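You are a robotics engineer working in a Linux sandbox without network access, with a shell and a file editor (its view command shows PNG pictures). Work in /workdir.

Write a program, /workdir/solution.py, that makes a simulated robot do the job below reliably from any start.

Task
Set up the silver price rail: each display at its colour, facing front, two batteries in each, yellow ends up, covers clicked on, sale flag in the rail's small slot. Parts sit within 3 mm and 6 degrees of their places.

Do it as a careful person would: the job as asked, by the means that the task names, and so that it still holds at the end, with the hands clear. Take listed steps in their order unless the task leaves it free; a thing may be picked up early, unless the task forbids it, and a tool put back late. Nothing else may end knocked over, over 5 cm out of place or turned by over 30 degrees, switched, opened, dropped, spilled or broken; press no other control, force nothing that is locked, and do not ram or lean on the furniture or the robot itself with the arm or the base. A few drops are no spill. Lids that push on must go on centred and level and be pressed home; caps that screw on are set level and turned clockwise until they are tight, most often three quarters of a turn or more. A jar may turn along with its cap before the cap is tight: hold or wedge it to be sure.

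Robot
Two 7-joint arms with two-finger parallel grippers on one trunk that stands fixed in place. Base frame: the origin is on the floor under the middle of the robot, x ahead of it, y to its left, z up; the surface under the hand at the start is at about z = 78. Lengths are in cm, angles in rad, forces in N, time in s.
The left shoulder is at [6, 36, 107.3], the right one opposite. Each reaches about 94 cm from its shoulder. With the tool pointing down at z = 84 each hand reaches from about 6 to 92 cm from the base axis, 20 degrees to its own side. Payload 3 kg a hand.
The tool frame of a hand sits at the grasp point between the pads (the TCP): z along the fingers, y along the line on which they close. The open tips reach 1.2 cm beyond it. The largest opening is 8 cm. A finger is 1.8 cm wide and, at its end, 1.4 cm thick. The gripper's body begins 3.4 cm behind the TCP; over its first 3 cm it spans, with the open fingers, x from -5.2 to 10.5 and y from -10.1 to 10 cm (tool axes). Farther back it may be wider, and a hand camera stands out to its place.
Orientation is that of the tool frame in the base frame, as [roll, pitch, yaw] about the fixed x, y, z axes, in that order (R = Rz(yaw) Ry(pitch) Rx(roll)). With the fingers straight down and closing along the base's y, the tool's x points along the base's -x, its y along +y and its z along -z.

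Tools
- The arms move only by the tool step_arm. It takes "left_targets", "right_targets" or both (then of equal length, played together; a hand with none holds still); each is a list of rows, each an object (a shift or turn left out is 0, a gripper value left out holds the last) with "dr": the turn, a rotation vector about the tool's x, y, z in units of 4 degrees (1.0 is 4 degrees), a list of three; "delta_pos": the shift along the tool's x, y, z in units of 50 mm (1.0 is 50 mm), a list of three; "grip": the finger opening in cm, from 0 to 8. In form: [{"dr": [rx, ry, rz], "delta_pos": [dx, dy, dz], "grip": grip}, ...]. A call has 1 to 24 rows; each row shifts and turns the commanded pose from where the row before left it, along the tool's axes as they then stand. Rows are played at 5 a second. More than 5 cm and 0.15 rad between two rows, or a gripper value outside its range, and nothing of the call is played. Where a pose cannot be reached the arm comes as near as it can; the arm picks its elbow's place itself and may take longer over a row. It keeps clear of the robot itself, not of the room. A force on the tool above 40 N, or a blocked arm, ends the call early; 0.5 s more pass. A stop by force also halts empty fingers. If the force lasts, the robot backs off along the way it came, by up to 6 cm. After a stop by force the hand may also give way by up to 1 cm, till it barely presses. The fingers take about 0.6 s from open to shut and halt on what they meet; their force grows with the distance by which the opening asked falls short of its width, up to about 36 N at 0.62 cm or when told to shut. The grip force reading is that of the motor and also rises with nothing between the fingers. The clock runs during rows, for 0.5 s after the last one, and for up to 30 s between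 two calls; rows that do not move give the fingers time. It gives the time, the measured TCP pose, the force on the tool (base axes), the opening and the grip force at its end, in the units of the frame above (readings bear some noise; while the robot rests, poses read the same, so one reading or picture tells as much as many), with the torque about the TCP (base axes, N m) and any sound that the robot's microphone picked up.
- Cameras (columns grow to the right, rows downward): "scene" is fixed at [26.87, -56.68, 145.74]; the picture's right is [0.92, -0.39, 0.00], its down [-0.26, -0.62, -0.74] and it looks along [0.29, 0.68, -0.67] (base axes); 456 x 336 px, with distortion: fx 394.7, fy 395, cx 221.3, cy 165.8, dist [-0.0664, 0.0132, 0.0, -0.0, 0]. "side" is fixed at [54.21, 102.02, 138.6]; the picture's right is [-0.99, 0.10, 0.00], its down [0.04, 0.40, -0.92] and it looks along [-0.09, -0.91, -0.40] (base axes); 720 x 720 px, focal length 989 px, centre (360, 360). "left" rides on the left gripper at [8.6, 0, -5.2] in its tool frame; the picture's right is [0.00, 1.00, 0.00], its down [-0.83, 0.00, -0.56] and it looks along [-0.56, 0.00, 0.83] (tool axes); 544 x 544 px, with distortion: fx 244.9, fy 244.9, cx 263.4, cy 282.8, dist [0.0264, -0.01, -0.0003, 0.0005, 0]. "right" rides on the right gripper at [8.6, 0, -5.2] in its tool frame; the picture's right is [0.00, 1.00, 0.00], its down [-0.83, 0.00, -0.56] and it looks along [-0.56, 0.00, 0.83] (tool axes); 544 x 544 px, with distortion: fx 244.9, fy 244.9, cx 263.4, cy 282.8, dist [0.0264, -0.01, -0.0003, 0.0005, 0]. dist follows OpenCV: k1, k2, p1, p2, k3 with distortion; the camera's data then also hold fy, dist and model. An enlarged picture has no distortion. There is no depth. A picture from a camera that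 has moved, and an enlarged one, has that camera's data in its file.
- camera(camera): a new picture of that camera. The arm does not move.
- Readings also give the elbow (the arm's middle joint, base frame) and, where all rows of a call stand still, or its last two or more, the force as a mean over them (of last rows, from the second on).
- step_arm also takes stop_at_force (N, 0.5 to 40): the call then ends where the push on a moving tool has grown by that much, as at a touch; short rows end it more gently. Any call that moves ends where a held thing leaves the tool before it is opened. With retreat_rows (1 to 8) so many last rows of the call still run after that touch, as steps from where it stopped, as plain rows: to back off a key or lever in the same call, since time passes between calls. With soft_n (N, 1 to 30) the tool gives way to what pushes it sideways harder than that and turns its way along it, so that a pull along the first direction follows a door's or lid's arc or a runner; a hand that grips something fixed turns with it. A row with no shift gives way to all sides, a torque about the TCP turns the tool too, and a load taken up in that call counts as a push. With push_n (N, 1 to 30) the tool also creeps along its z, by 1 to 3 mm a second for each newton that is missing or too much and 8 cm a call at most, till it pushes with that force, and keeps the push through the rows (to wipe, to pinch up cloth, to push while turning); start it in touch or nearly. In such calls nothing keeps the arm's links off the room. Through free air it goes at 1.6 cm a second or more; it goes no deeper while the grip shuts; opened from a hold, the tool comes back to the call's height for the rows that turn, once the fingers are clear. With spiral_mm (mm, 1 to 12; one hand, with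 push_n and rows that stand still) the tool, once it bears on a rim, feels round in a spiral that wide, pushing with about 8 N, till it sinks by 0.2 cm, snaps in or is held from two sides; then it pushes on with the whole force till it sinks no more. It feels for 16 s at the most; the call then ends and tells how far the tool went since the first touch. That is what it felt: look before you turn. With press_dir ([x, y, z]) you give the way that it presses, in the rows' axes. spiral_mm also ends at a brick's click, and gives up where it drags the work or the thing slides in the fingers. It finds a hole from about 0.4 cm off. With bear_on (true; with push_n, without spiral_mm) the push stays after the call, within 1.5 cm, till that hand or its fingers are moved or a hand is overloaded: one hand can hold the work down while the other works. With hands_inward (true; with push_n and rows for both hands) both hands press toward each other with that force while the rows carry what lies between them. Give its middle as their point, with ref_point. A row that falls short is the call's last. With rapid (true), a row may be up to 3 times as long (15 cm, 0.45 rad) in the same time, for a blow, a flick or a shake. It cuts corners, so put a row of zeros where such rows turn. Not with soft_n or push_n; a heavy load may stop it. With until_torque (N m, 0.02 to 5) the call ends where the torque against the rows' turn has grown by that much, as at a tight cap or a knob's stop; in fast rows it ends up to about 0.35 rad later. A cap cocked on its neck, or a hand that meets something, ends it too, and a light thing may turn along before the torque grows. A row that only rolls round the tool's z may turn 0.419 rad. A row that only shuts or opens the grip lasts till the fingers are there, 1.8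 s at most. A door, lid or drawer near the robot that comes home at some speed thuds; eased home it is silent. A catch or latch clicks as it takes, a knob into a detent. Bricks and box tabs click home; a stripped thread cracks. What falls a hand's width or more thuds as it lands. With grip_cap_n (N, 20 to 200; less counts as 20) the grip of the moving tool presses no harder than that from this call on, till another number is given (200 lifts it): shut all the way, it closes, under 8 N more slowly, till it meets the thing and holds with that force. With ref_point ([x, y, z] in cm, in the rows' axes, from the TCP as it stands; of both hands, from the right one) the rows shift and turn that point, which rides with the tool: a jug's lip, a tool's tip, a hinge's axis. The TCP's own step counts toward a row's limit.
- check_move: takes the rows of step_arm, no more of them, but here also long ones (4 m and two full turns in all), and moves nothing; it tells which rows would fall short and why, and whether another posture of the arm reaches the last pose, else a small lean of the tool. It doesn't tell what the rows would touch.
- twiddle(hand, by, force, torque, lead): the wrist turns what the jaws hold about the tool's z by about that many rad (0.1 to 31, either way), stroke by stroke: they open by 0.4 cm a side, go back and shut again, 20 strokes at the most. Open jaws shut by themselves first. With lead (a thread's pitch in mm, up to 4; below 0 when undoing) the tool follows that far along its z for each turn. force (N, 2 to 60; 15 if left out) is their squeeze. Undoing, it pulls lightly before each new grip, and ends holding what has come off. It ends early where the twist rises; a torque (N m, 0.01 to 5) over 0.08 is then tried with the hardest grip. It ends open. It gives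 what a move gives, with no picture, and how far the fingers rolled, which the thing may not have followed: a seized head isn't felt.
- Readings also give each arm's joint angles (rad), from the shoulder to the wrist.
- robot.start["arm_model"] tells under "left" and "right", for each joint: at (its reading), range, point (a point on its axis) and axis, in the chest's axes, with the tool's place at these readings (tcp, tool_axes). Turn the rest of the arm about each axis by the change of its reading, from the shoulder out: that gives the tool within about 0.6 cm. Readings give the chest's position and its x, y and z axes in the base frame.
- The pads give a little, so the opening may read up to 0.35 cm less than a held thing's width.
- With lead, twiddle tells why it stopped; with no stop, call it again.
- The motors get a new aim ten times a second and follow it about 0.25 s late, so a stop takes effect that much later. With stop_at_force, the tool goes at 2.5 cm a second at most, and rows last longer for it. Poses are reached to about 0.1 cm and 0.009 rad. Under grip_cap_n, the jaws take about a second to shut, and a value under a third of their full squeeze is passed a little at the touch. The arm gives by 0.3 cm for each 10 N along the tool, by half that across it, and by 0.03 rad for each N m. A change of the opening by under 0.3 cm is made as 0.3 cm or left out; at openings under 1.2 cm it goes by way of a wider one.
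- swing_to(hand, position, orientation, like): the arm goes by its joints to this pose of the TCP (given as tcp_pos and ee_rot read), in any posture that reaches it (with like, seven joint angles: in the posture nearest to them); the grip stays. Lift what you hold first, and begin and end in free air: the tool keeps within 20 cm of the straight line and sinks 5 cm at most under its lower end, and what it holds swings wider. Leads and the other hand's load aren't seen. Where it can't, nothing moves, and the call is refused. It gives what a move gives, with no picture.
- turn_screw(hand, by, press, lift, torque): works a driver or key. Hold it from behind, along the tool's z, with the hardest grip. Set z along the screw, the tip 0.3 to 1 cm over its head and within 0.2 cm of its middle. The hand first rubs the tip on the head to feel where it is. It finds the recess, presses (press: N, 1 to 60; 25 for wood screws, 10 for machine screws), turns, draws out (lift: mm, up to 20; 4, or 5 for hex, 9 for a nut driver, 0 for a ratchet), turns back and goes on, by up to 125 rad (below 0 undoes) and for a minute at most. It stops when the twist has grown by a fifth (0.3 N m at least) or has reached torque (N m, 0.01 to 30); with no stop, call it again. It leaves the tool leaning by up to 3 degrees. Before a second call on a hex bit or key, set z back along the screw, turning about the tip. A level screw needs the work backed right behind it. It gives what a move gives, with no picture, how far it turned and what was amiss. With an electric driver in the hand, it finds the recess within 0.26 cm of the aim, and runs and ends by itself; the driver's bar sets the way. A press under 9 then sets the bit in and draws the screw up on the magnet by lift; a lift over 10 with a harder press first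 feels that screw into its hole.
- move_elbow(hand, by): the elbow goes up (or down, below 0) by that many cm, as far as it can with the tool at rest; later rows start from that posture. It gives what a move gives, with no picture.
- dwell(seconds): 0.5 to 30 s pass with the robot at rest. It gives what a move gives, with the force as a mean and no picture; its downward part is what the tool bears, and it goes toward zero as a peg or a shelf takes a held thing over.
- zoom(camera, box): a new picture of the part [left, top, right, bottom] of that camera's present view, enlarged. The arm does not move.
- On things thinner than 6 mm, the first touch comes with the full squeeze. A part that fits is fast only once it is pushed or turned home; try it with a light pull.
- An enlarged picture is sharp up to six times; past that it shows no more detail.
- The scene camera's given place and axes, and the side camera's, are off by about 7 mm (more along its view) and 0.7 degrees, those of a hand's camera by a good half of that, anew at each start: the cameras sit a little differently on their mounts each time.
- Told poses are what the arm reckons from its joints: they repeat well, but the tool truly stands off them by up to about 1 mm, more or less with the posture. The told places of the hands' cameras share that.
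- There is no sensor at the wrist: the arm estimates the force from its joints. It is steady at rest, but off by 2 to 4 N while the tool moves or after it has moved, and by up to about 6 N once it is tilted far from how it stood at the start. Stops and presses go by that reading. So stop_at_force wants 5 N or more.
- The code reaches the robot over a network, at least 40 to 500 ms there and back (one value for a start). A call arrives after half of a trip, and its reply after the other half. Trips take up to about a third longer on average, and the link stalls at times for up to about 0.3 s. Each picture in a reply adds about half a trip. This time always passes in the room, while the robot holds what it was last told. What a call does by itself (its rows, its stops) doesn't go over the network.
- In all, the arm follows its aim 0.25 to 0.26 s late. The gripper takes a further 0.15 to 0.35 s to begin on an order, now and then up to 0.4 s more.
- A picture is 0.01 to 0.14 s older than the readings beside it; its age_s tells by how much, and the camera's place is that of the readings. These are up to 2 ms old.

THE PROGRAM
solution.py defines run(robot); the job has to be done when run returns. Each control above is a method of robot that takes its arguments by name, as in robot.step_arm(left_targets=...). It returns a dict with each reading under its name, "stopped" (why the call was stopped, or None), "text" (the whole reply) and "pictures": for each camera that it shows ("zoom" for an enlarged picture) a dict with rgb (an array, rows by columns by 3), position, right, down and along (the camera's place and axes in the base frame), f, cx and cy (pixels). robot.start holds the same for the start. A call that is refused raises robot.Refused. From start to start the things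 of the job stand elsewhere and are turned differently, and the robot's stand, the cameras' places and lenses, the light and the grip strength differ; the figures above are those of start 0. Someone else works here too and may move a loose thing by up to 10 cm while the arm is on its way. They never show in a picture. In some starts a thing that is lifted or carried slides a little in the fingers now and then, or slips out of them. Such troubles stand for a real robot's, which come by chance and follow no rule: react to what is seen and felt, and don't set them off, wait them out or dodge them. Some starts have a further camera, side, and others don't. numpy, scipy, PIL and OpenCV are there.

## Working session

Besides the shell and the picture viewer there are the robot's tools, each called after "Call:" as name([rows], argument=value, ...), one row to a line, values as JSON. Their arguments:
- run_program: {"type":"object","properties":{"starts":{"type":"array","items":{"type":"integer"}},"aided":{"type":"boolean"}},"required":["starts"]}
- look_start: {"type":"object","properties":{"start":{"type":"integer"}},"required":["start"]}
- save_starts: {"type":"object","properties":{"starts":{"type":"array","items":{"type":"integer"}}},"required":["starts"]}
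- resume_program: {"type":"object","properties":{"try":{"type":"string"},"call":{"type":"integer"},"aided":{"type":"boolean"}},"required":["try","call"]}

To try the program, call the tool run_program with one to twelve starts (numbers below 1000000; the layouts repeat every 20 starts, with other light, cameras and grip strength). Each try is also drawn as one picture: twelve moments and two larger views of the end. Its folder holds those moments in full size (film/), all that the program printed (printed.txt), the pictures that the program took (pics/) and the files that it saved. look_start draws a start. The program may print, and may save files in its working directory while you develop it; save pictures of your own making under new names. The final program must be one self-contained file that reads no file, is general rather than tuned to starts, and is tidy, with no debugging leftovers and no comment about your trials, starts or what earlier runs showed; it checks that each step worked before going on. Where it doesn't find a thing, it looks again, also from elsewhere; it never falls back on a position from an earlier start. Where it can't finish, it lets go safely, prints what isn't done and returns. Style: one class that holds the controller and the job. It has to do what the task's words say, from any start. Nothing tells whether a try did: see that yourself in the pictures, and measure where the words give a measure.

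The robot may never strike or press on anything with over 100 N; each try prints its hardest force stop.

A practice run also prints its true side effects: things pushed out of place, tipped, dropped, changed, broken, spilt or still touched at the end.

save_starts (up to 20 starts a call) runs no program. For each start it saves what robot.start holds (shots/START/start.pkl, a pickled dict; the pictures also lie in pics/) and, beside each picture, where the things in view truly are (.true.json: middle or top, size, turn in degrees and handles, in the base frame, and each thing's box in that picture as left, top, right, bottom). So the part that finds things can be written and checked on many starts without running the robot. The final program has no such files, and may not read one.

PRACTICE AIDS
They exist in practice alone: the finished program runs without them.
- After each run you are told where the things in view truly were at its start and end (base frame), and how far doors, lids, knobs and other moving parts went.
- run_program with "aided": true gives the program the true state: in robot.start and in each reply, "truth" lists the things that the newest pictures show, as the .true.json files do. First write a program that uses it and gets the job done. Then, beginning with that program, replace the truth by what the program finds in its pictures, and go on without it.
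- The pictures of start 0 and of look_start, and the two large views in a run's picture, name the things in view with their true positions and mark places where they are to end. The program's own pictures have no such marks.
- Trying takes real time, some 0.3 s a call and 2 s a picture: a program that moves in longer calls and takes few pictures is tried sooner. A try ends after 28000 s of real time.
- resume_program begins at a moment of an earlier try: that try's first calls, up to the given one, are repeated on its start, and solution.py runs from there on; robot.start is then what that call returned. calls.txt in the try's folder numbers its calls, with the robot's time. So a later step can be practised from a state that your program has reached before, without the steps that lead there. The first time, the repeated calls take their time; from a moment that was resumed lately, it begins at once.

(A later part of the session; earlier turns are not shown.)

```bash
cd /workdir/dev; cat src/a_head.py
```

```text
"""Set up the price rail: displays, batteries, covers and the sale flag.

Lengths are in cm, angles in rad, forces in N, hues in degrees. A pose is a 4 x 4 matrix in the
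base frame. A thing's own frame sits at its middle: x toward its back, y along it, z up.

Things are found and measured by laying their shapes (edges and painted spots) over the pictures
of the hand cameras.
"""
from contextlib import suppress
from itertools import product
from types import SimpleNamespace

import cv2
import numpy as np
from numpy.linalg import inv, norm
from scipy.optimize import least_squares
from scipy.spatial.transform import Rotation

AXES = np.eye(3)
X, Y, Z = AXES
DOWN = np.diag([-1.0, 1.0, -1.0, 1.0])
SIDES = {"left": 1, "right": -1}
OTHER = {"left": "right", "right": "left"}
SHOULDERS = {hand: np.array([6.0, 36.0 * side, 107.3]) for hand, side in SIDES.items()}
TABLE_HEIGHT = 78.0
FINGERTIP = 1.2
# The gripper's body as boxes that reach back to the wrist: least x, most x, half of y, front z. The camera is last.
PALM = ((-2.0, 2.0, 10.3, -3.4), (-2.8, 2.8, 10.3, -6.0), (-5.3, 0.0, 1.9, -3.5), (-5.5, 5.5, 9.5, -10.0),
        (0.0, 10.6, 1.5, -3.6))

POCKETS = (-7.5, 2.5, 12.5)
SLOT = -15.0
BORES = (-2.0, 2.0)
YELLOW, RED, BLUE = 46.0, 0.0, 205.0

# How far a pose may be off, as shifts and turns: along the base's axes, or the tool's for a held part.
STANDING = (0.4, 0.4, 0.15, 0.03, 0.03, 0.06)
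LOOSE = (0.3, 0.3, 0.3, 0.06, 0.06, 0.06)
MEASURED = (0.1, 0.1, 0.08, 0.015, 0.015, 0.01)
HELD = (0.3, 0.1, 0.5, 0.02, 0.08, 0.02)

# Views of the left hand (the right one's mirror them): shift from the middle, yaw, pitch, distance.
SURVEY = (((0, 0), 0.4, -0.1, 34), ((-2, 13), 0, 0.4, 28), ((0, -12), 0, -0.3, 26),
          ((-3, -10), -0.8, 0.1, 24), ((4, 4), -1.57, 0, 21))
# Pairs of views (yaw, pitch) for a search.
SIGHTS = (((0, 0.3), (-0.5, -0.1)), ((-1.4, 0.2), (0.5, 0.1)), ((-2.0, 0.1), (0, -0.3)))
CLOSE_UPS = ((0, -0.1), (-1.0, -0.1), (-2.0, -0.1))
# Where a part that meets the rim is tried next, along the tool's x and y: pictures tell x less well.
RETRIES = ((0, 0), (0, 0), (0.07, 0), (-0.07, 0), (0, 0.07), (0, -0.07), (0.14, 0), (-0.14, 0), (0.1, 0.08),
           (-0.1, -0.08), (0.1, -0.08), (-0.1, 0.08), (0.22, 0), (-0.22, 0))

SEEDS = 200000
EDGE, CONTOUR, OWN, VIVID, PLAIN, PALE, DARK = range(7)
SAMPLE = np.dtype([("point", "f4", 3), ("along", "f4", 3), ("faces", "f4", (2, 3)),
                   ("rounding", "f4"), ("look", "i4")])


def frame(position=(0, 0, 0), turn=(0, 0, 0)):
    """Pose from a position and a rotation vector; also for stacks of them."""
    pose = np.zeros(np.broadcast_shapes(np.shape(position), np.shape(turn))[:-1] + (4, 4))
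    pose[..., :3, :3], pose[..., :3, 3], pose[..., 3, 3] = Rotation.from_rotvec(turn).as_matrix(), position, 1
    return pose


QUARTER_TURNS = frame(turn=Rotation.create_group("O").as_rotvec())


def place(pose):
    return pose[..., :3, 3]


def apply(pose, points):
    return np.asarray(points) @ pose[:3, :3].T + place(pose)


def nudged(pose, step, axes=AXES):
    """The pose shifted by step[:3] and turned about its own origin by step[3:], along axes."""
    step = np.asarray(step, float)
    moved = frame(turn=step[..., 3:] @ axes.T) @ pose
    moved[..., :3, 3] = place(pose) + step[..., :3] @ axes.T
    return moved


def raised(pose, height):
    return frame(Z * height) @ pose


def offset(start, end, axes=AXES):
    """The step that nudges one pose into another."""
    turn = Rotation.from_matrix(end[:3, :3] @ start[:3, :3].T).as_rotvec()
    return np.r_[(place(end) - place(start)) @ axes, turn @ axes]


def backed(tool, distance):
    return tool @ frame(-Z * distance)


def heading(pose):
    return np.arctan2(pose[..., 1, 0] - pose[..., 0, 1], pose[..., 0, 0] + pose[..., 1, 1])


def levelled(pose):
    return frame(place(pose), Z * heading(pose))


def tool_pose(position, yaw=0.0, tilt=(0, 0)):
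    """Pose of a tool that points down, is turned by yaw and then tilted about the base's x and y."""
    return frame(position, (*tilt, 0)) @ frame(turn=Z * yaw) @ DOWN


def wrapped(angle, middle):
    return middle + (angle - middle + np.pi) % (2 * np.pi) - np.pi


def tool_yaw(tool, hand="left"):
    """The yaw of a tool, within the span through which the wrist of that hand can turn."""
    return wrapped(heading(tool @ DOWN), -1.15 * SIDES[hand])


def tool_tilt(tool):
    return offset(tool_pose(place(tool), tool_yaw(tool)), tool)[3:5]


def unit(vectors):
    return vectors / np.maximum(norm(vectors, axis=-1, keepdims=True), 1e-9)


def ramp(value, low, high):
    return np.clip((value - low) / (high - low), 0, 1)


def corners(pose, size):
    return apply(pose, np.array(list(product((-0.5, 0.5), repeat=3))) * size)


def gap_between(boxes, others):
    """A lower bound on the distance of two groups of boxes (poses, size); below 0 where they overlap."""
    least = np.inf
    for (back, size), (pose, other_size) in product([(inv(pose), size) for pose, size in boxes], others):
        between = back @ pose
        turn, shift = between[..., :3, :3], place(between)
        first = abs(shift) - (size + abs(turn) @ other_size) / 2
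        second = abs(np.einsum("...i,...ij->...j", shift, turn)) - (other_size + size @ abs(turn)) / 2
        least = np.minimum(least, np.maximum(first, second).max(-1))
    return least


def first_hit(eye, rays, boxes):
    """How many ray lengths lie between the eye and the nearest of the boxes."""
    nearest = np.full(len(rays), np.inf)
    for pose, size in boxes:
        start, way = apply(inv(pose), eye), rays @ pose[:3, :3] + 1e-9
        low, high = (-size / 2 - start) / way, (size / 2 - start) / way
        enter, leave = np.minimum(low, high).max(1), np.maximum(low, high).min(1)
        nearest = np.where((enter < leave) & (enter > 0), np.minimum(nearest, enter), nearest)
    return nearest


def samples(points, along, face, other_face, look, rounding=0.0):
    """Points of a shape with their direction, the faces that meet there and what they look like."""
    made = np.zeros(len(points), SAMPLE)
    made["point"], made["along"], made["look"], made["rounding"] = points, along, look, rounding
    made["faces"][:, 0], made["faces"][:, 1] = face, other_face
    return made


def spaced(length, step):
    count = max(1, round(length / step))
    return ((np.arange(count) + 0.5) / count - 0.5)[:, None] * length


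def block(middle, size, rounding=0.0, step=0.4):
    """The twelve edges of a box."""
    edges = []
    for axis, first, second in product(range(3), (-1, 1), (-1, 1)):
        face, other = first * AXES[axis - 1], second * AXES[axis - 2]
        centre = middle + (face + other) * (np.array(size) / 2 - rounding * (1 - 0.5 ** 0.5))
        points = centre + spaced(size[axis] - 2 * rounding, step) * AXES[axis]
        edges.append(samples(points, AXES[axis], face, other, EDGE, rounding))
    return np.concatenate(edges)


def outline(middle, size, face, step=0.4):
    """The border of a rectangle on a face."""
    first, second = np.flatnonzero(size)
    return np.concatenate([
        samples(middle + sign * AXES[across] * size[across] / 2 + spaced(size[along], step) * AXES[along],
                AXES[along], face, face, EDGE)
        for (along, across), sign in product(((first, second), (second, first)), (-1, 1))])


def painted(middle, size, face, look, step=0.9):
    """Spots all over a rectangle on a face."""
    grid = product(*(spaced(length, step)[:, 0] for length in size))
    return samples(np.add(middle, list(grid)), X, face, face, look)


def walls(middle, size, look, step=0.9):
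    """Spots on the four upright faces of a box."""
    return np.concatenate([painted(middle + face * size / 2, size * (1 - abs(face)), face, look, step)
                           for face in (X, -X, Y, -Y)])


def spokes(count, shift=0.0):
    angles = (np.arange(count) + shift) * 2 * np.pi / count
    return np.c_[np.cos(angles), np.sin(angles), np.zeros(count)]


def ring(middle, diameter, face=None, look=EDGE, wall=False, count=16):
    """A level circle that lies on a face, on the wall of a rod, or between the two."""
    out = spokes(count)
    face = out if face is None else face
    return samples(middle + out * diameter / 2, np.cross(Z, out), face, out if wall else face, look)


def rod(heights, diameter, count=16):
    """The lines of an upright rod; of these the two that bound it in a picture show."""
    return np.concatenate([samples(Z * height + spokes(count) * diameter / 2, Z, spokes(count, -0.5),
                                   spokes(count, 0.5), CONTOUR) for height in heights])


def holds_on(box, closing, ways, shifts, depths):
    """Holds on a box: the tool comes along a way, shifted off the middle, and reaches in by a depth."""
    middle, size = np.array(box)
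    holds = []
    for way, shift, depth, flip in product(ways, shifts, depths, (1, -1)):
        side = np.cross(closing, way)
        tool = frame(middle + side * shift - way * (abs(way) @ size / 2 - depth))
        tool[:3, :3] = np.c_[flip * side, flip * closing, way]
        holds.append((tool, norm(closing * size), 3 * (depths[0] - depth) + abs(shift)))
    return holds


def shape(name, size, solids, parts, entry=0.0, turns=1, holds=()):
    """A kind of thing. A part goes entry deep into its seat, which takes it in so many turns about z."""
    every = np.random.default_rng(0).permutation(np.concatenate(parts))
    holds = np.array(list(holds), [("tool", "f8", (4, 4)), ("width", "f8"), ("cost", "f8")])
    return SimpleNamespace(name=name, size=np.array(size, float), edges=every[every["look"] <= CONTOUR],
                           spots=every[every["look"] > CONTOUR], entry=entry, holds=holds,
                           solids=[(frame(middle), np.array(extent, float)) for middle, extent in solids],
                           turns=frame(turn=np.outer(np.arange(turns), Z) * 2 * np.pi / turns))


def board_shape():
    slab, rack = ((0, 0, -0.9), (20.5, 48.4, 1.4)), ((-4.75, -17, 0.7), (8.6, 12.4, 1.8))
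    return shape("parts board", (20.5, 48.4, 3.2), [slab, rack], [
        block(*slab, step=1.0), block(*rack, step=0.7),
        painted((2.3, 0, -0.2), (3.6, 48, 0), Z, OWN, 1.8), painted((7, -21.5, -0.2), (6, 5, 0), Z, OWN, 2),
        painted((-4.75, -17, 1.6), (8, 12, 0), Z, PALE, 2)])


def rail_shape():
    body = ((0, 0, 0), (4.88, 36, 3))
    parts = [block(*body, step=0.7), outline((0, SLOT, 1.5), (0.46, 2.07, 0), Z, 0.3),
             painted((1.8, 0, 1.5), (0.5, 36, 0), Z, PLAIN, 3), painted((-1.5, -15, 1.5), (1, 5, 0), Z, PLAIN)]
    for y in POCKETS:
        parts += [outline((0, y, 1.5), (2.28, 8.48, 0), Z, 0.6), outline((-1.85, y, 1.5), (0.9, 8, 0), Z, 0.5),
                  painted((-1.85, y, 1.5), (0.5, 7.6, 0), Z, VIVID, 0.7),
                  painted((-1.85, y + 4.9, 1.5), (0.5, 1, 0), Z, PLAIN, 0.4)]
    return shape("rail", body[1], [body], parts)


def display_shape():
    body, neck = ((0, 0, -0.26), (2.2, 8.4, 6.12)), ((0, 0, 3.1), (1.6, 7.76, 0.6))
    parts = [block(*body, rounding=0.1), block(*neck), outline((-1.1, 0, 0.37), (0, 7.23, 3.82), -X),
             painted((-1.1, 0, 0.38), (0, 6.6, 3.2), -X, PLAIN), painted((-1.1, 0, -2), (0, 8, 0.5), -X, OWN),
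             painted((1.1, 0, 0.2), (0, 8, 4.6), X, OWN), painted((0, 0, 3.4), (1.2, 7.4, 0), Z, DARK, 0.7),
             painted((0, 0, -3.4), (1.8, 8, 0), -Z, OWN)]
    for sign, bore in zip((-1, 1), BORES):
        parts += [ring((0, bore, 3.4), 1.12, Z, count=20),
                  painted((0, 4.2 * sign, 0.2), (1.8, 0, 4.6), Y * sign, OWN, 0.8),
                  painted((0.97 * sign, 0, 2.8), (0.1, 8, 0), Z, OWN)]
    whole = ((0, 0, 0), (2.2, 8.4, 6.8))
    holds = (holds_on(whole, X, (-Z, Z), (0,), (2.1, 1.5, 1.0, 0.7, 0.4))
             + holds_on(whole, X, (-Y, Y), (0, -1.8, 1.8), (2.0, 1.0))
             + holds_on(whole, Z, (-X, X), (0, -1.5, 1.5, -3, 3), (0.8, 0.4, 0.0)))
    return shape("display", whole[1], [body, neck], parts, entry=1.4, holds=holds)


def battery_shape():
    width, top, band = 1.04, 2.1, 0.76
    parts = [rod(np.arange(-2, 2, 0.25), width), ring(Z * top, width, Z, wall=True, count=24),
             ring(Z * band, width, count=24), ring(Z * -2.12, width - 0.02, -Z, wall=True, count=24),
             ring(Z * 2.22, 0.38, Z, count=8), ring(Z * top, 0.72, Z, OWN, count=8)]
    parts += [ring(Z * height, width, look=OWN, count=8) for height in (1.0, 1.4, 1.8)]
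    parts += [ring(Z * height, width, look=DARK, count=8) for height in (0.4, -0.3, -1.5)]
    whole = ((0, 0, 0), (width, width, 4.44))
    holds = holds_on(whole, Y, (-X, X), (0, -0.7, 0.7, -1.4, 1.4), (-0.3, -0.45))
    holds += holds_on(whole, Z, (-X, X), (0, -0.5, 0.5), (-0.3, -0.45))
    holds += [hold for closing in spokes(8)[:4] for hold in holds_on(whole, closing, (-Z, Z), (0,), (0.9, 0.4))]
    return shape("battery", whole[1], [((0, 0, -0.07), (0.8, 0.8, 4.3))], parts, entry=3.4, turns=8, holds=holds)


def cover_shape():
    body = ((0, 0, 0), np.array((2.2, 8.4, 2.0)))
    parts = [block(*body, rounding=0.15, step=0.3), outline(-Z, (1.76, 7.96, 0), -Z, 0.3),
             painted(Z, (2.2, 8.4, 0), Z, PALE, 0.7), walls(*body, PLAIN)]
    holds = (holds_on(body, X, (-Z,), (0, -1, 1, -2, 2), (0.5, 0.25))
             + holds_on(body, X, (Z,), (0, -1.5, 1.5, -3, 3), (0.6, 0.25))
             + holds_on(body, Z, (-X, X), (0, -1.5, 1.5, -3, 3), (0.8, 0.4))
             + holds_on(body, X, (-Y, Y), (0,), (1.2, 0.5)))
    return shape("cover", body[1], [body], parts, entry=1.6, turns=2, holds=holds)


def flag_shape():
    stem, head = ((0, 0, -1.64), (0.38, 2.0, 7.32)), ((0, 0, 3.71), (0.38, 5.2, 3.42))
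    parts = [block(*stem, rounding=0.05), block(*head, rounding=0.15), painted(Z * 5.4, (0.1, 5, 0), Z, OWN, 0.5)]
    for face in (X, -X):
        parts += [painted(face * 0.19 - Z, (0, 1.8, 6), face, OWN),
                  painted(face * 0.2 + Z * 2.45, (0, 5, 0.3), face, OWN, 0.6),
                  painted(face * 0.2 + Z * 5.05, (0, 5, 0.3), face, OWN, 0.6)]
    for face in (Y, -Y):
        parts += [painted(face - Z, (0.1, 0, 6), face, OWN), painted(face * 2.6 + Z * 3.75, (0.1, 0, 3), face, OWN)]
    holds = (holds_on(head, Y, (-Z,), (0,), (0.5, 0.2)) + holds_on(stem, Y, (Z,), (0,), (1.5,))
             + holds_on(head, Y, (-X, X), (0,), (-0.85, -0.95))
             + holds_on(((0, 0, 0.6), stem[1]), Y, (-X, X), (0,), (-0.85, -0.95))
             + holds_on(stem, Y, (-X, X), (-0.8, 0.8, -2.4, 2.4), (-0.85, -0.95)))
    return shape("sale flag", (0.4, 5.2, 10.8), [stem, head], parts, entry=2.0, turns=2, holds=holds)


BOARD, RAIL, DISPLAY = board_shape(), rail_shape(), display_shape()
BATTERY, COVER, FLAG = battery_shape(), cover_shape(), flag_shape()


def new_thing(shape, hue):
    """A thing in the room. A part is given a host and a seat: the mouth of its place in the host's frame."""
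    return SimpleNamespace(shape=shape, hue=hue, pose=np.eye(4), origin=None, in_tool=None, width=None,
                           host=None, seat=None, fitted=False, clicked=False, tries=0, misses=np.zeros(len(shape.holds)))


def hand_boxes(tool, opening):
    """The fingers, the body and the camera of a hand; also for stacks of poses and openings."""
    boxes = []
    for sign in (-1, 1):
        finger = np.multiply.outer(np.minimum(opening, 8) / 2, sign * Y)
        boxes += [(finger + (0, sign * 0.72, 0.1), (1.8, 1.44, 2.2)), (finger + (0, sign * 1.6, -2.2), (2.2, 3.0, 2.4))]
    boxes += [(((low + high) / 2, 0, front - 8), (high - low, 2 * half, 16)) for low, high, half, front in PALM]
    return [(tool @ frame(middle), np.array(size, float)) for middle, size in boxes]


def strain(hand, tool):
    """How awkward poses are for an arm, by its reach and the roll of its wrist; infinite where it can't take them."""
    axes, flange = tool[..., :3, :3], place(backed(tool, 20.7)) - SHOULDERS[hand]
    forearm = np.einsum("...i,...ij->...j", unit(flange * (0.7, 0.7, 1) - 30 * Z), axes) * (1, 1, 0)
    reach = norm(flange - 8.8 * np.einsum("...ij,...j->...i", axes, unit(forearm)), axis=-1)
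    yaw = SIDES[hand] * tool_yaw(tool, hand)
    roll = wrapped(SIDES[hand] * np.arctan2(-forearm[..., 1], -forearm[..., 0]), yaw)
    able = (reach < 71.3) & (abs(roll + 0.75) < 2.55) & (abs(yaw + 1.15) < 3) & (norm(forearm, axis=-1) > 0.35)
    return np.where(able, ((roll + 0.6) / 1.8) ** 4 + 0.3 * abs(yaw) + 0.3 * np.maximum(0, reach - 63), np.inf)
```

```bash
cd /workdir/dev; cat src/b_ctl.py
```

```text
class RailSetter:
    """Drives the arms and the cameras, and does the job with them."""

    def __init__(self, robot):
        self.robot = robot
        self.random = np.random.default_rng(0)
        self.things = []
        self.hand = None
        self.held = None
        self.reply = robot.start
        self.tools = {hand: self.reading(hand) for hand in SIDES}
        self.mounts = {hand: [] for hand in SIDES}
        self.camera_errors = {hand: np.eye(4) for hand in SIDES}
        self.whites = {}
        self.lenses = {}
        self.rail = None
        self.board = None

    # ---- arms

    @property
    def tool(self):
        return self.tools[self.hand]

    @property
    def opening(self):
        return self.reply[self.hand + "_width"]

    def reading(self, hand):
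        turn = Rotation.from_euler("xyz", self.reply[hand + "_ee_rot"]).as_rotvec()
        return frame(self.reply[hand + "_tcp_pos"], turn)

    def set_tool(self, hand, pose):
        self.tools[hand] = pose
        if self.held and hand == self.hand:
            self.held.pose = pose @ self.held.in_tool

    def play(self, rows, **options):
        """Plays rows with the working hand; tells whether they ran to their end."""
        for first in range(0, len(rows), 24):
            self.reply = self.robot.step_arm(**{self.hand + "_targets": rows[first:first + 24]}, **options)
            self.set_tool(self.hand, self.reading(self.hand))
            if self.reply["stopped"]:
                return False
        return True

    def move(self, goal, stride=None, grip=None, easing=(), **options):
        """Takes the tool straight to a pose, more gently with a load; extra rows end the easing distances before it."""
        stride = stride or (1.5 if self.held else 4.0)
        start, end = (np.r_[place(tool), tool_yaw(tool, self.hand), tool_tilt(tool)] for tool in (self.tool, goal))
        length, turn = norm((end - start)[:3]), norm((end - start)[3:])
        shares = np.linspace(0, 1, int(max(length / stride, turn / 0.12)) + 2)
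        shares = np.union1d(shares, [1 - distance / length for distance in easing if distance < length])
        path = [tool_pose(stop[:3], stop[3], stop[4:]) for stop in start + np.outer(shares, end - start)]
        rows = []
        for before, after in zip(path, path[1:]):
            step = offset(before, after, before[:3, :3])
            rows.append({"delta_pos": (step[:3] / 5).tolist(), "dr": (np.degrees(step[3:]) / 4).tolist()})
        if grip is not None:
            rows[0]["grip"] = min(8.0, float(grip))
        return self.play(rows, **options)

    def feel(self, goal):
        """Moves slowly, at the end more so, and stops at a touch."""
        return self.move(goal, stride=0.5, easing=(0.3, 0.2, 0.1), stop_at_force=7)

    def grip(self, opening):
        self.play([{"grip": min(8.0, float(opening))}])

    def overhead(self, tool):
        """A pose drawn back along the fingers till the hand and its load pass over everything."""
        boxes = hand_boxes(tool, 8) + (self.solids(self.held, tool @ self.held.in_tool) if self.held else [])
        tops = [self.top(thing) for thing in self.things if thing is not self.held] + [TABLE_HEIGHT + 11]
        climb = max(tops) + 1.2 - min(corners(*box)[:, 2].min() for box in boxes)
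        return backed(tool, max(0.0, climb) / max(0.5, -tool[2, 2]))

    def rise(self):
        goal = self.overhead(self.tool)
        if norm(place(goal) - place(self.tool)) < 0.3:
            return True
        return self.move(goal, stop_at_force=15) if self.held else self.move(goal)

    def unwind(self):
        """Swings an arm whose shoulder has wound up back into its plain posture, high above the table."""
        joints = self.reply[self.hand + "_joint angles"]
        if max(abs(joints[0]), abs(joints[2])) < 2.0:
            return
        self.move(tool_pose((50, 30 * SIDES[self.hand], 110), tool_yaw(self.tool)))
        with suppress(self.robot.Refused):
            self.reply = self.robot.swing_to(hand=self.hand, position=self.reply[self.hand + "_tcp_pos"],
                                             orientation=self.reply[self.hand + "_ee_rot"],
                                             like=[0, 0, 0, 2.2, 0, 1.1, joints[6]])
            self.set_tool(self.hand, self.reading(self.hand))

    def travel(self, goal, grip=None):
        """Goes up, then across to a pose, or to above it where it lies low."""
        goal = self.overhead(goal)
        if not self.rise():
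            return False
        self.unwind()
        if not self.move(goal, grip=grip):
            return False
        return norm(place(goal) - place(self.tool)) < 0.8 or self.move(goal)

    def park(self, hand):
        self.hand = hand
        goal = tool_pose((36, 46 * SIDES[hand], 110))
        if norm(place(goal) - place(self.tool)) > 3:
            self.move(raised(self.tool, max(0.0, 102 - place(self.tool)[2])))
            self.move(goal)

    def use(self, hand):
        """Makes a hand the working one, with the other out of its way."""
        if hand != self.hand:
            self.park(OTHER[hand])
            self.hand = hand

    # ---- things

    def set_pose(self, thing, pose):
        """Moves a thing along with what sits in it."""
        for other in self.things:
            if other.host is thing and other.fitted:
                self.set_pose(other, pose @ inv(thing.pose) @ other.pose)
        thing.pose = pose
        if thing is self.held:
            thing.in_tool = inv(self.tool) @ pose

    @staticmethod
    def top(thing):
        return corners(thing.pose, thing.shape.size)[:, 2].max()

    @staticmethod
    def solids(thing, pose=None):
        return [((thing.pose if pose is None else pose) @ middle, size) for middle, size in thing.shape.solids]

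    def table(self):
        height = place(self.board.pose)[2] - BOARD.size[2] / 2 if self.board else TABLE_HEIGHT - 1
        return frame(Z * (height - 5)), np.array([400, 400, 10])

    def obstacles(self, but):
        return [box for thing in self.things if thing is not but for box in self.solids(thing)]

    # ---- pictures

    def make_view(self, hand, picture):
        """A picture without distortion and colour cast, with its camera and its edges."""
        told = frame(picture["position"], Rotation.from_matrix(
            np.array([picture["right"], picture["down"], picture["along"]]).T).as_rotvec())
        lens = np.array([[picture["f"], 0, picture["cx"] - 0.5],
                         [0, picture.get("fy", picture["f"]), picture["cy"] - 0.5], [0, 0, 1]])
        image = np.asarray(picture["rgb"], np.float32)
        if picture.get("dist") is not None:
            maps = cv2.initUndistortRectifyMap(lens, np.array(picture["dist"], float), None, lens,
                                               image.shape[1::-1], cv2.CV_32FC1)
            image = cv2.remap(image, *maps, cv2.INTER_CUBIC, borderMode=cv2.BORDER_REPLICATE)
        if hand not in self.whites:
            self.whites[hand], self.lenses[hand] = self.white_of(image), lens
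        image = cv2.GaussianBlur(np.maximum(image, 0) / self.whites[hand], (0, 0), 0.8)

        self.mounts[hand].append(offset(np.eye(4), inv(self.reading(hand)) @ told))
        self.set_tool(hand, told @ inv(self.mount(hand)))
        own, other = (hand_boxes(self.tools[side], self.reply[side + "_width"]) for side in (hand, OTHER[hand]))
        load = self.held if hand == self.hand else None
        gap, normal = self.edge_maps(image)
        return SimpleNamespace(hand=hand, told=told, lens=lens, image=image, gap=gap, normal=normal,
                               hsv=cv2.split(cv2.cvtColor(image, cv2.COLOR_RGB2HSV)), screens=own[:-1] + other,
                               load=load, load_boxes=self.solids(load) if load else [])

    @staticmethod
    def white_of(image):
        """The colour of the light grey things in a wide picture."""
        pixels = image[::4, ::4].reshape(-1, 3) + 1
        pixels = pixels[pixels.min(1) > 0.6 * pixels.max(1)]
        light = pixels[pixels.sum(1) > np.percentile(pixels.sum(1), 60)]
        return np.median(light, axis=0)

    @staticmethod
    def edge_maps(image):
        """For each pixel, the distance to the nearest edge and that edge's normal."""
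        contrast = cv2.GaussianBlur(np.log(image + 0.25), (0, 0), 0.6)
        slopes = np.stack([cv2.Sobel(contrast, cv2.CV_32F, 1, 0), cv2.Sobel(contrast, cv2.CV_32F, 0, 1)], -1) / 8
        strongest = (slopes ** 2).sum(-1).argmax(-1)
        slope = np.take_along_axis(slopes, strongest[..., None, None], 2)[:, :, 0]
        low = max(0.009, 2.5 * float(np.median(norm(slope, axis=-1))))
        scaled = (slope * 10000).astype(np.int16)
        edges = cv2.Canny(scaled[..., 0].copy(), scaled[..., 1].copy(), low * 10000, low * 18000, L2gradient=True)
        edges[0, 0] = 255
        gap, nearest = cv2.distanceTransformWithLabels(255 - edges, cv2.DIST_L2, 5, labelType=cv2.DIST_LABEL_PIXEL)
        return gap, unit(slope[edges > 0])[nearest - 1]

    def mount(self, hand):
        """The told camera in the tool's frame, as the mean of all readings."""
        return nudged(np.eye(4), np.mean(self.mounts[hand], axis=0))

    def camera(self, view):
        return view.told @ self.camera_errors[view.hand]

    def look(self, *boxes):
        """A picture from the working hand, enlarged on the boxes (pose, size) where there are any."""
        if boxes:
            points = np.vstack([corners(pose, size + 1.6) for pose, size in boxes])
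            camera = self.tool @ self.mount(self.hand) @ self.camera_errors[self.hand]
            pixels = np.clip(self.project(camera, self.lenses[self.hand], points)[0], 0, 543)
            low, high = pixels.min(0), pixels.max(0)
            span = int(max(120, *(high - low)))
            if span < 450:
                left, top = np.clip((low + high - span) / 2, 0, 544 - span).astype(int).tolist()
                reply = self.robot.zoom(camera=self.hand, box=[left, top, left + span, top + span])
                return self.make_view(self.hand, reply["pictures"]["zoom"])
        return self.make_view(self.hand, self.robot.camera(camera=self.hand)["pictures"][self.hand])

    def look_from(self, target, yaw, pitch, distance, *boxes):
        """A picture of a point from a given side; the right hand's yaw mirrors the left one's."""
        tool = frame(turn=Z * yaw * SIDES[self.hand]) @ frame(turn=Y * pitch) @ DOWN
        sight = apply(self.mount(self.hand), unit(np.array([0, -0.2, 1])) * distance)
        self.travel(frame(target - apply(tool, sight)) @ tool)
        return self.look(*boxes)

    @staticmethod
    def project(camera, lens, points):
        seen = apply(inv(camera), points) @ lens.T
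        return seen[:, :2] / np.maximum(seen[:, 2:], 0.5), seen[:, 2]
```

```bash
cd /workdir/dev; cat src/c_vis.py
```

```text
    # ---- laying shapes over pictures

    def screens(self, view, thing):
        """The boxes that may hide a thing in a view."""
        others = [other for other in self.things if other is not thing and other is not view.load]
        boxes = view.screens + [box for other in others for box in self.solids(other)]
        return boxes + (view.load_boxes if view.load is not thing else [])

    def scorer(self, thing, views):
        """A function that rates poses of a thing by how well they explain the views, from 0 to 1."""
        layers = []
        for view in views:
            camera, (rows, columns) = self.camera(view), view.gap.shape
            grid = np.stack(np.meshgrid(np.arange(2, columns + 2, 4), np.arange(2, rows + 2, 4), 1), -1)
            rays = grid.reshape(-1, 3) @ inv(view.lens).T @ camera[:3, :3].T
            free = first_hit(place(camera), rays, self.screens(view, thing)).reshape(grid.shape[:2]) + 0.5
            free[[0, -1]] = free[:, [0, -1]] = 0
            hue, saturation, value = view.hsv
            vivid = ramp(saturation, 0.3, 0.5)
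            own = vivid * np.exp(-(((hue - (thing.hue or 0) + 180) % 360 - 180) / 18) ** 2)
            looks = np.stack([own, vivid, 1 - vivid, (1 - vivid) * ramp(value, 0.25, 0.6), ramp(value, 0.8, 0.45)])
            layers.append((view, inv(camera), free, looks))

        def score(poses, blur, count=None):
            """Edges count up to about blur cm from where they should be; count limits the samples."""
            chunks = np.array_split(poses, len(poses) // 4000 + 1)
            return np.concatenate([np.mean([self.rate(thing.shape, chunk, blur, count, *layer) for layer in layers], 0)
                                   for chunk in chunks])
        return score

    @staticmethod
    def rate(shape, poses, blur, count, view, to_camera, free, looks):
        local = (to_camera @ poses)[:, :3].astype(np.float32)
        eyes = -np.einsum("mij,mi->mj", local[:, :, :3], local[:, :, 3])
        matrix = view.lens.astype(np.float32) @ local
        total = 0
        for group in (shape.edges[:count], shape.spots[:count]):
            first, second = (eyes @ faces.T > (group["point"] * faces).sum(1) for faces in group["faces"].swapaxes(0, 1))
            facing = np.where(group["look"] == CONTOUR, first ^ second, first | second)
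            x, y, depth = (matrix[:, :, :3] @ group["point"].T + matrix[:, :, 3:]).swapaxes(0, 1)
            x, y = x / np.maximum(depth, 0.5), y / np.maximum(depth, 0.5)
            column = np.clip(x + 0.5, 0, view.gap.shape[1] - 1).astype(int)
            row = np.clip(y + 0.5, 0, view.gap.shape[0] - 1).astype(int)
            seen = facing & (depth > 1) & (depth < free[row // 4, column // 4])
            if group["look"][0] > CONTOUR:
                fits = looks[group["look"] - OWN, row, column]
            else:
                dx, dy, dz = (matrix[:, :, :3] @ group["along"].T).swapaxes(0, 1)
                dx, dy = dx - x * dz, dy - y * dz
                normal = view.normal[row, column]
                across = (dx * normal[..., 0] + dy * normal[..., 1]) ** 2 / (dx ** 2 + dy ** 2 + 1e-6)
                width = (blur * float(view.lens[0, 0]) / np.maximum(depth, 1)) ** 2 + 2
                fits = np.exp(-view.gap[row, column] ** 2 / (2 * width) - 6 * across)
            weight = seen + 0.15 * (facing & ~seen)
            total += ((fits * seen + 0.3 * (weight - seen)).sum(1) + 0.3) / (weight.sum(1) + 1) / 2
        return total

    def climb(self, score, pose, spread, axes=AXES):
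        """The best rated pose within about spread of the given one."""
        spread, steps = np.array(spread), np.zeros((1, 6))
        for scale, count in ((1, 1500), (0.5, 500), (0.3, 400), (0.18, 300), (0.1, 300), (0.05, 200)):
            parents = steps[self.random.integers(len(steps), size=count)]
            steps = np.vstack([steps, parents + self.random.normal(size=(count, 6)) * spread * scale])
            rating = score(nudged(pose, steps, axes), blur=max(0.04, 0.4 * scale * spread[:3].max()), count=200)
            rating -= 0.002 * ((steps / spread) ** 2).sum(1)
            steps = steps[np.argsort(-rating)[:max(3, int(30 * scale))]]
        return nudged(pose, steps[0], axes)

    def match(self, thing, pose, view, window):
        """Pairs the edge points of a thing that are in sight with the edges found near them."""
        camera, edges = self.camera(view), thing.shape.edges
        eye = apply(inv(pose), place(camera))
        first, second = np.einsum("nfi,ni->fn", edges["faces"], eye - edges["point"]) > 0
        crest = unit(edges["faces"].sum(1))
        rim = unit(np.cross(edges["along"], edges["point"] - eye))
        rim *= np.sign((rim * crest).sum(1))[:, None]
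        points = edges["point"] + (edges["rounding"] * (first ^ second))[:, None] * (rim - crest)

        world = apply(pose, points)
        pixels, depth = self.project(camera, view.lens, world)
        boxes = [(middle, size - 0.05) for middle, size in self.screens(view, thing)]
        boxes += [(middle, size - 0.16) for middle, size in self.solids(thing, pose)]
        seen = np.where(edges["look"] == CONTOUR, first ^ second, first | second) & (depth > 2)
        seen &= ((pixels > 10) & (pixels < np.array(view.gap.shape[::-1]) - 10)).all(1)
        seen &= first_hit(place(camera), world - place(camera), boxes) > 1
        if not seen.any():
            return None
        points, pixels, scale = points[seen], pixels[seen], view.lens[0, 0] / depth[seen]
        along = unit(self.project(camera, view.lens, apply(pose, points + 0.01 * edges["along"][seen]))[0] - pixels)
        normal = along[:, ::-1] * (-1, 1)

        steps = np.arange(-16, 16.1, 0.5)
        line = pixels[:, None] + steps[:, None] * normal[:, None]
        profile = np.mean([cv2.remap(view.image, (line + shift * along[:, None]).astype(np.float32), None,
                                     cv2.INTER_LINEAR, borderMode=cv2.BORDER_REPLICATE) for shift in range(-2, 3)], 0)
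        slope = norm(profile[:, 2:] - profile[:, :-2], axis=-1)
        before, slope, after, steps = slope[:, :-2], slope[:, 1:-1], slope[:, 2:], steps[2:-2]
        contrast = slope / (norm(profile[:, 2:-2], axis=-1) + 0.4)
        near = np.exp(-0.5 * (steps / np.maximum(window * scale, 1.2)[:, None]) ** 2)
        merit = np.sqrt(np.minimum(contrast, 0.1)) * near * (slope >= before) * (slope > after) * (contrast > 0.008)
        best = np.arange(len(points)), merit.argmax(1)
        fine = 0.25 * (before - after)[best] / np.minimum((before + after - 2 * slope)[best], -1e-9)
        found = (merit[best] > 0) & (near[best] > 0.1)
        weight = ramp(contrast[best], 0, 0.03) / np.hypot(0.5, 0.025 * scale)
        return SimpleNamespace(camera=camera, lens=view.lens, points=points[found],
                               normal=(normal * weight[:, None])[found],
                               pixels=(pixels + (steps[best[1]] + fine)[:, None] * normal)[found])

    def refine(self, thing, pose, views, spread, axes=AXES):
        """Fits a pose to the edges near it; the thing's last pose counts as known to within spread."""
        def misfit(step):
            tried = nudged(pose, step, axes)
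            parts = [2 * offset(thing.pose, tried, axes) / spread]
            for pair in pairs:
                pixels, _ = self.project(pair.camera, pair.lens, apply(tried, pair.points))
                miss = ((pixels - pair.pixels) * pair.normal).sum(1)
                parts.append(np.sign(miss) * np.sqrt(np.log1p(miss ** 2)))
            return np.concatenate(parts)

        for window in (0.1, 0.06, 0.04):
            pairs = list(filter(None, (self.match(thing, pose, view, window) for view in views)))
            pose = nudged(pose, least_squares(misfit, np.zeros(6), x_scale="jac", max_nfev=20).x, axes)
        return pose

    def measure(self, thing, views, spread, axes=AXES, least=0.5):
        """The pose of a thing that is within about spread of its last one, or None if it isn't there."""
        score, spread = self.scorer(thing, views), np.array(spread)
        pose = self.refine(thing, self.climb(score, thing.pose, spread, axes), views, spread, axes)
        self.rating = score(pose[None], blur=0.06)[0]
        return pose if self.rating > least else None

    def locate(self, thing, views, spread, axes=AXES, least=0.5):
        """Updates the pose of a thing from views, if they show it near its last one."""
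        if thing is self.rail:
            self.set_pose(thing, levelled(thing.pose))
            spread = np.minimum(spread, (1, 1, 0.04, 0.002, 0.002, 0.02))
        pose = self.measure(thing, views, spread, axes, least)
        if pose is not None:
            self.set_pose(thing, pose)
        return pose is not None

    def calibrate(self, landmarks, views):
        """Finds how the hand cameras sit on their mounts, from things that all views must agree on."""
        sightings = [(index, view, self.measure(thing, [view], np.repeat((0.7, 0.015), 3)))
                     for index, thing in enumerate(landmarks) for view in views]
        sightings = [(index, view, inv(self.camera(view)) @ pose) for index, view, pose in sightings if pose is not None]

        def state(steps):
            errors = dict(zip(SIDES, nudged(np.eye(4), steps[:2])))
            return errors, [nudged(thing.pose, step) for thing, step in zip(landmarks, steps[2:])]

        def misfit(steps):
            steps = steps.reshape(-1, 6)
            errors, poses = state(steps)
            parts = [offset(poses[index], view.told @ errors[view.hand] @ seen) / np.repeat((0.06, 0.004), 3)
                     for index, view, seen in sightings]
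            parts += [offset(levelled(pose), pose)[3:5] / 0.002 for pose in poses]
            return np.concatenate(parts + list(steps[:2] / np.repeat((0.5, 0.008), 3)))

        result = least_squares(misfit, np.zeros(6 * len(landmarks) + 12), loss="soft_l1", x_scale="jac")
        self.camera_errors, poses = state(result.x.reshape(-1, 6))
        for thing, pose in zip(landmarks, poses):
            self.set_pose(thing, levelled(pose))
        return all(len({id(view) for _, view, _ in sightings if view.hand == hand}) >= 3 for hand in SIDES)

    def standing(self, shape, middle, extent):
        """Random poses of a thing that stands anywhere in a region."""
        return frame(middle + self.random.uniform(-1, 1, (SEEDS, 3)) * extent + Z * shape.size[2] / 2,
                     self.random.uniform(-np.pi, np.pi, (SEEDS, 1)) * Z)

    def strewn(self, thing, middle, radius):
        """Random poses of a thing that stands, lies or leans on what is round a place."""
        size, sky = thing.shape.size, middle + 1000 * Z
        poses = self.standing(thing.shape, middle, radius * (X + Y))
        if thing is not self.rail:
            lean = self.random.normal(size=(SEEDS, 3)) * self.random.exponential(0.12, (SEEDS, 1))
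            poses = poses @ frame(turn=lean) @ self.random.choice(QUARTER_TURNS, SEEDS)
        rays = place(poses) + self.random.normal(size=(SEEDS, 3)) * (X + Y) * size.max() / 5 - sky
        ground = sky[2] + rays[:, 2] * first_hit(sky, rays, self.obstacles(but=thing) + [self.table()])
        poses[:, 2, 3] = ground + abs(poses[:, 2, :3]) @ size / 2 + 0.2 - self.random.exponential(0.4, SEEDS)
        return poses

    def candidates(self, thing, views, poses, count):
        """The likeliest poses of a thing near any of the given ones, best first."""
        score, turn = self.scorer(thing, views), min(0.3, 1.5 / thing.shape.size.max())
        lean = turn if poses[:, 2, 2].min() < 0.99 else 0.002
        spread = np.array((0.6, 0.6, 0.4, lean, lean, turn))
        poses = poses[np.argsort(-self.scorer(thing, views[:2])(poses, blur=0.7, count=20))[:8000]]
        poses = poses[gap_between([(poses, np.zeros(3))], self.obstacles(but=thing) + [self.table()]) > 0]
        for keep, blur in ((600, 0.5), (300, 0.3), (200, 0.2)):
            poses = poses[np.argsort(-score(poses, blur=blur, count=100))[:keep]]
            tried = [poses] + [nudged(poses, self.random.normal(size=(len(poses), 6)) * spread * blur * 1.5) for _ in range(8)]
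            ratings = [score(group, blur=blur, count=100) for group in tried]
            poses = np.array(tried)[np.argmax(ratings, 0), np.arange(len(poses))]
        poses, best = poses[np.argsort(-np.max(ratings, 0))], []
        while len(poses) and len(best) < count:
            best.append(self.climb(score, poses[0], 0.7 * spread))
            near = norm(place(poses) - place(poses[0]), axis=1) < 2.5
            poses = poses[~near | (abs(poses[:, :3, 2] @ poses[0, :3, 2]) < 0.9)]
        return sorted(best, key=lambda pose: -score(pose[None], blur=0.1)[0])

    def confirm(self, thing, pose, views, least=0.5):
        """Takes a candidate pose for a thing if the views bear it out and no twin of it is there."""
        twins = [other for other in self.things if other.shape is thing.shape and other is not thing]
        if any(norm(place(pose) - place(other.pose)) < 1.5 for other in twins):
            return False
        last = thing.pose
        self.set_pose(thing, pose)
        turn = min(0.06, 0.4 / thing.shape.size.max())
        if self.locate(thing, views, (0.15, 0.15, 0.15, *[0.02 if pose[2, 2] > 0.999 else turn] * 2, turn), least=least):
            return True
        self.set_pose(thing, last)
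        return False

    def discover(self, shape, hue, views, middle, extent, wanted=1):
        """Adds up to so many new things of one kind from a region, and returns them."""
        found = []
        for pose in self.candidates(new_thing(shape, hue), views, self.standing(shape, middle, extent), 2 * wanted + 4):
            thing = new_thing(shape, hue)
            if len(found) < wanted and self.confirm(thing, pose, views):
                found.append(thing)
                self.things.append(thing)
        return found
```

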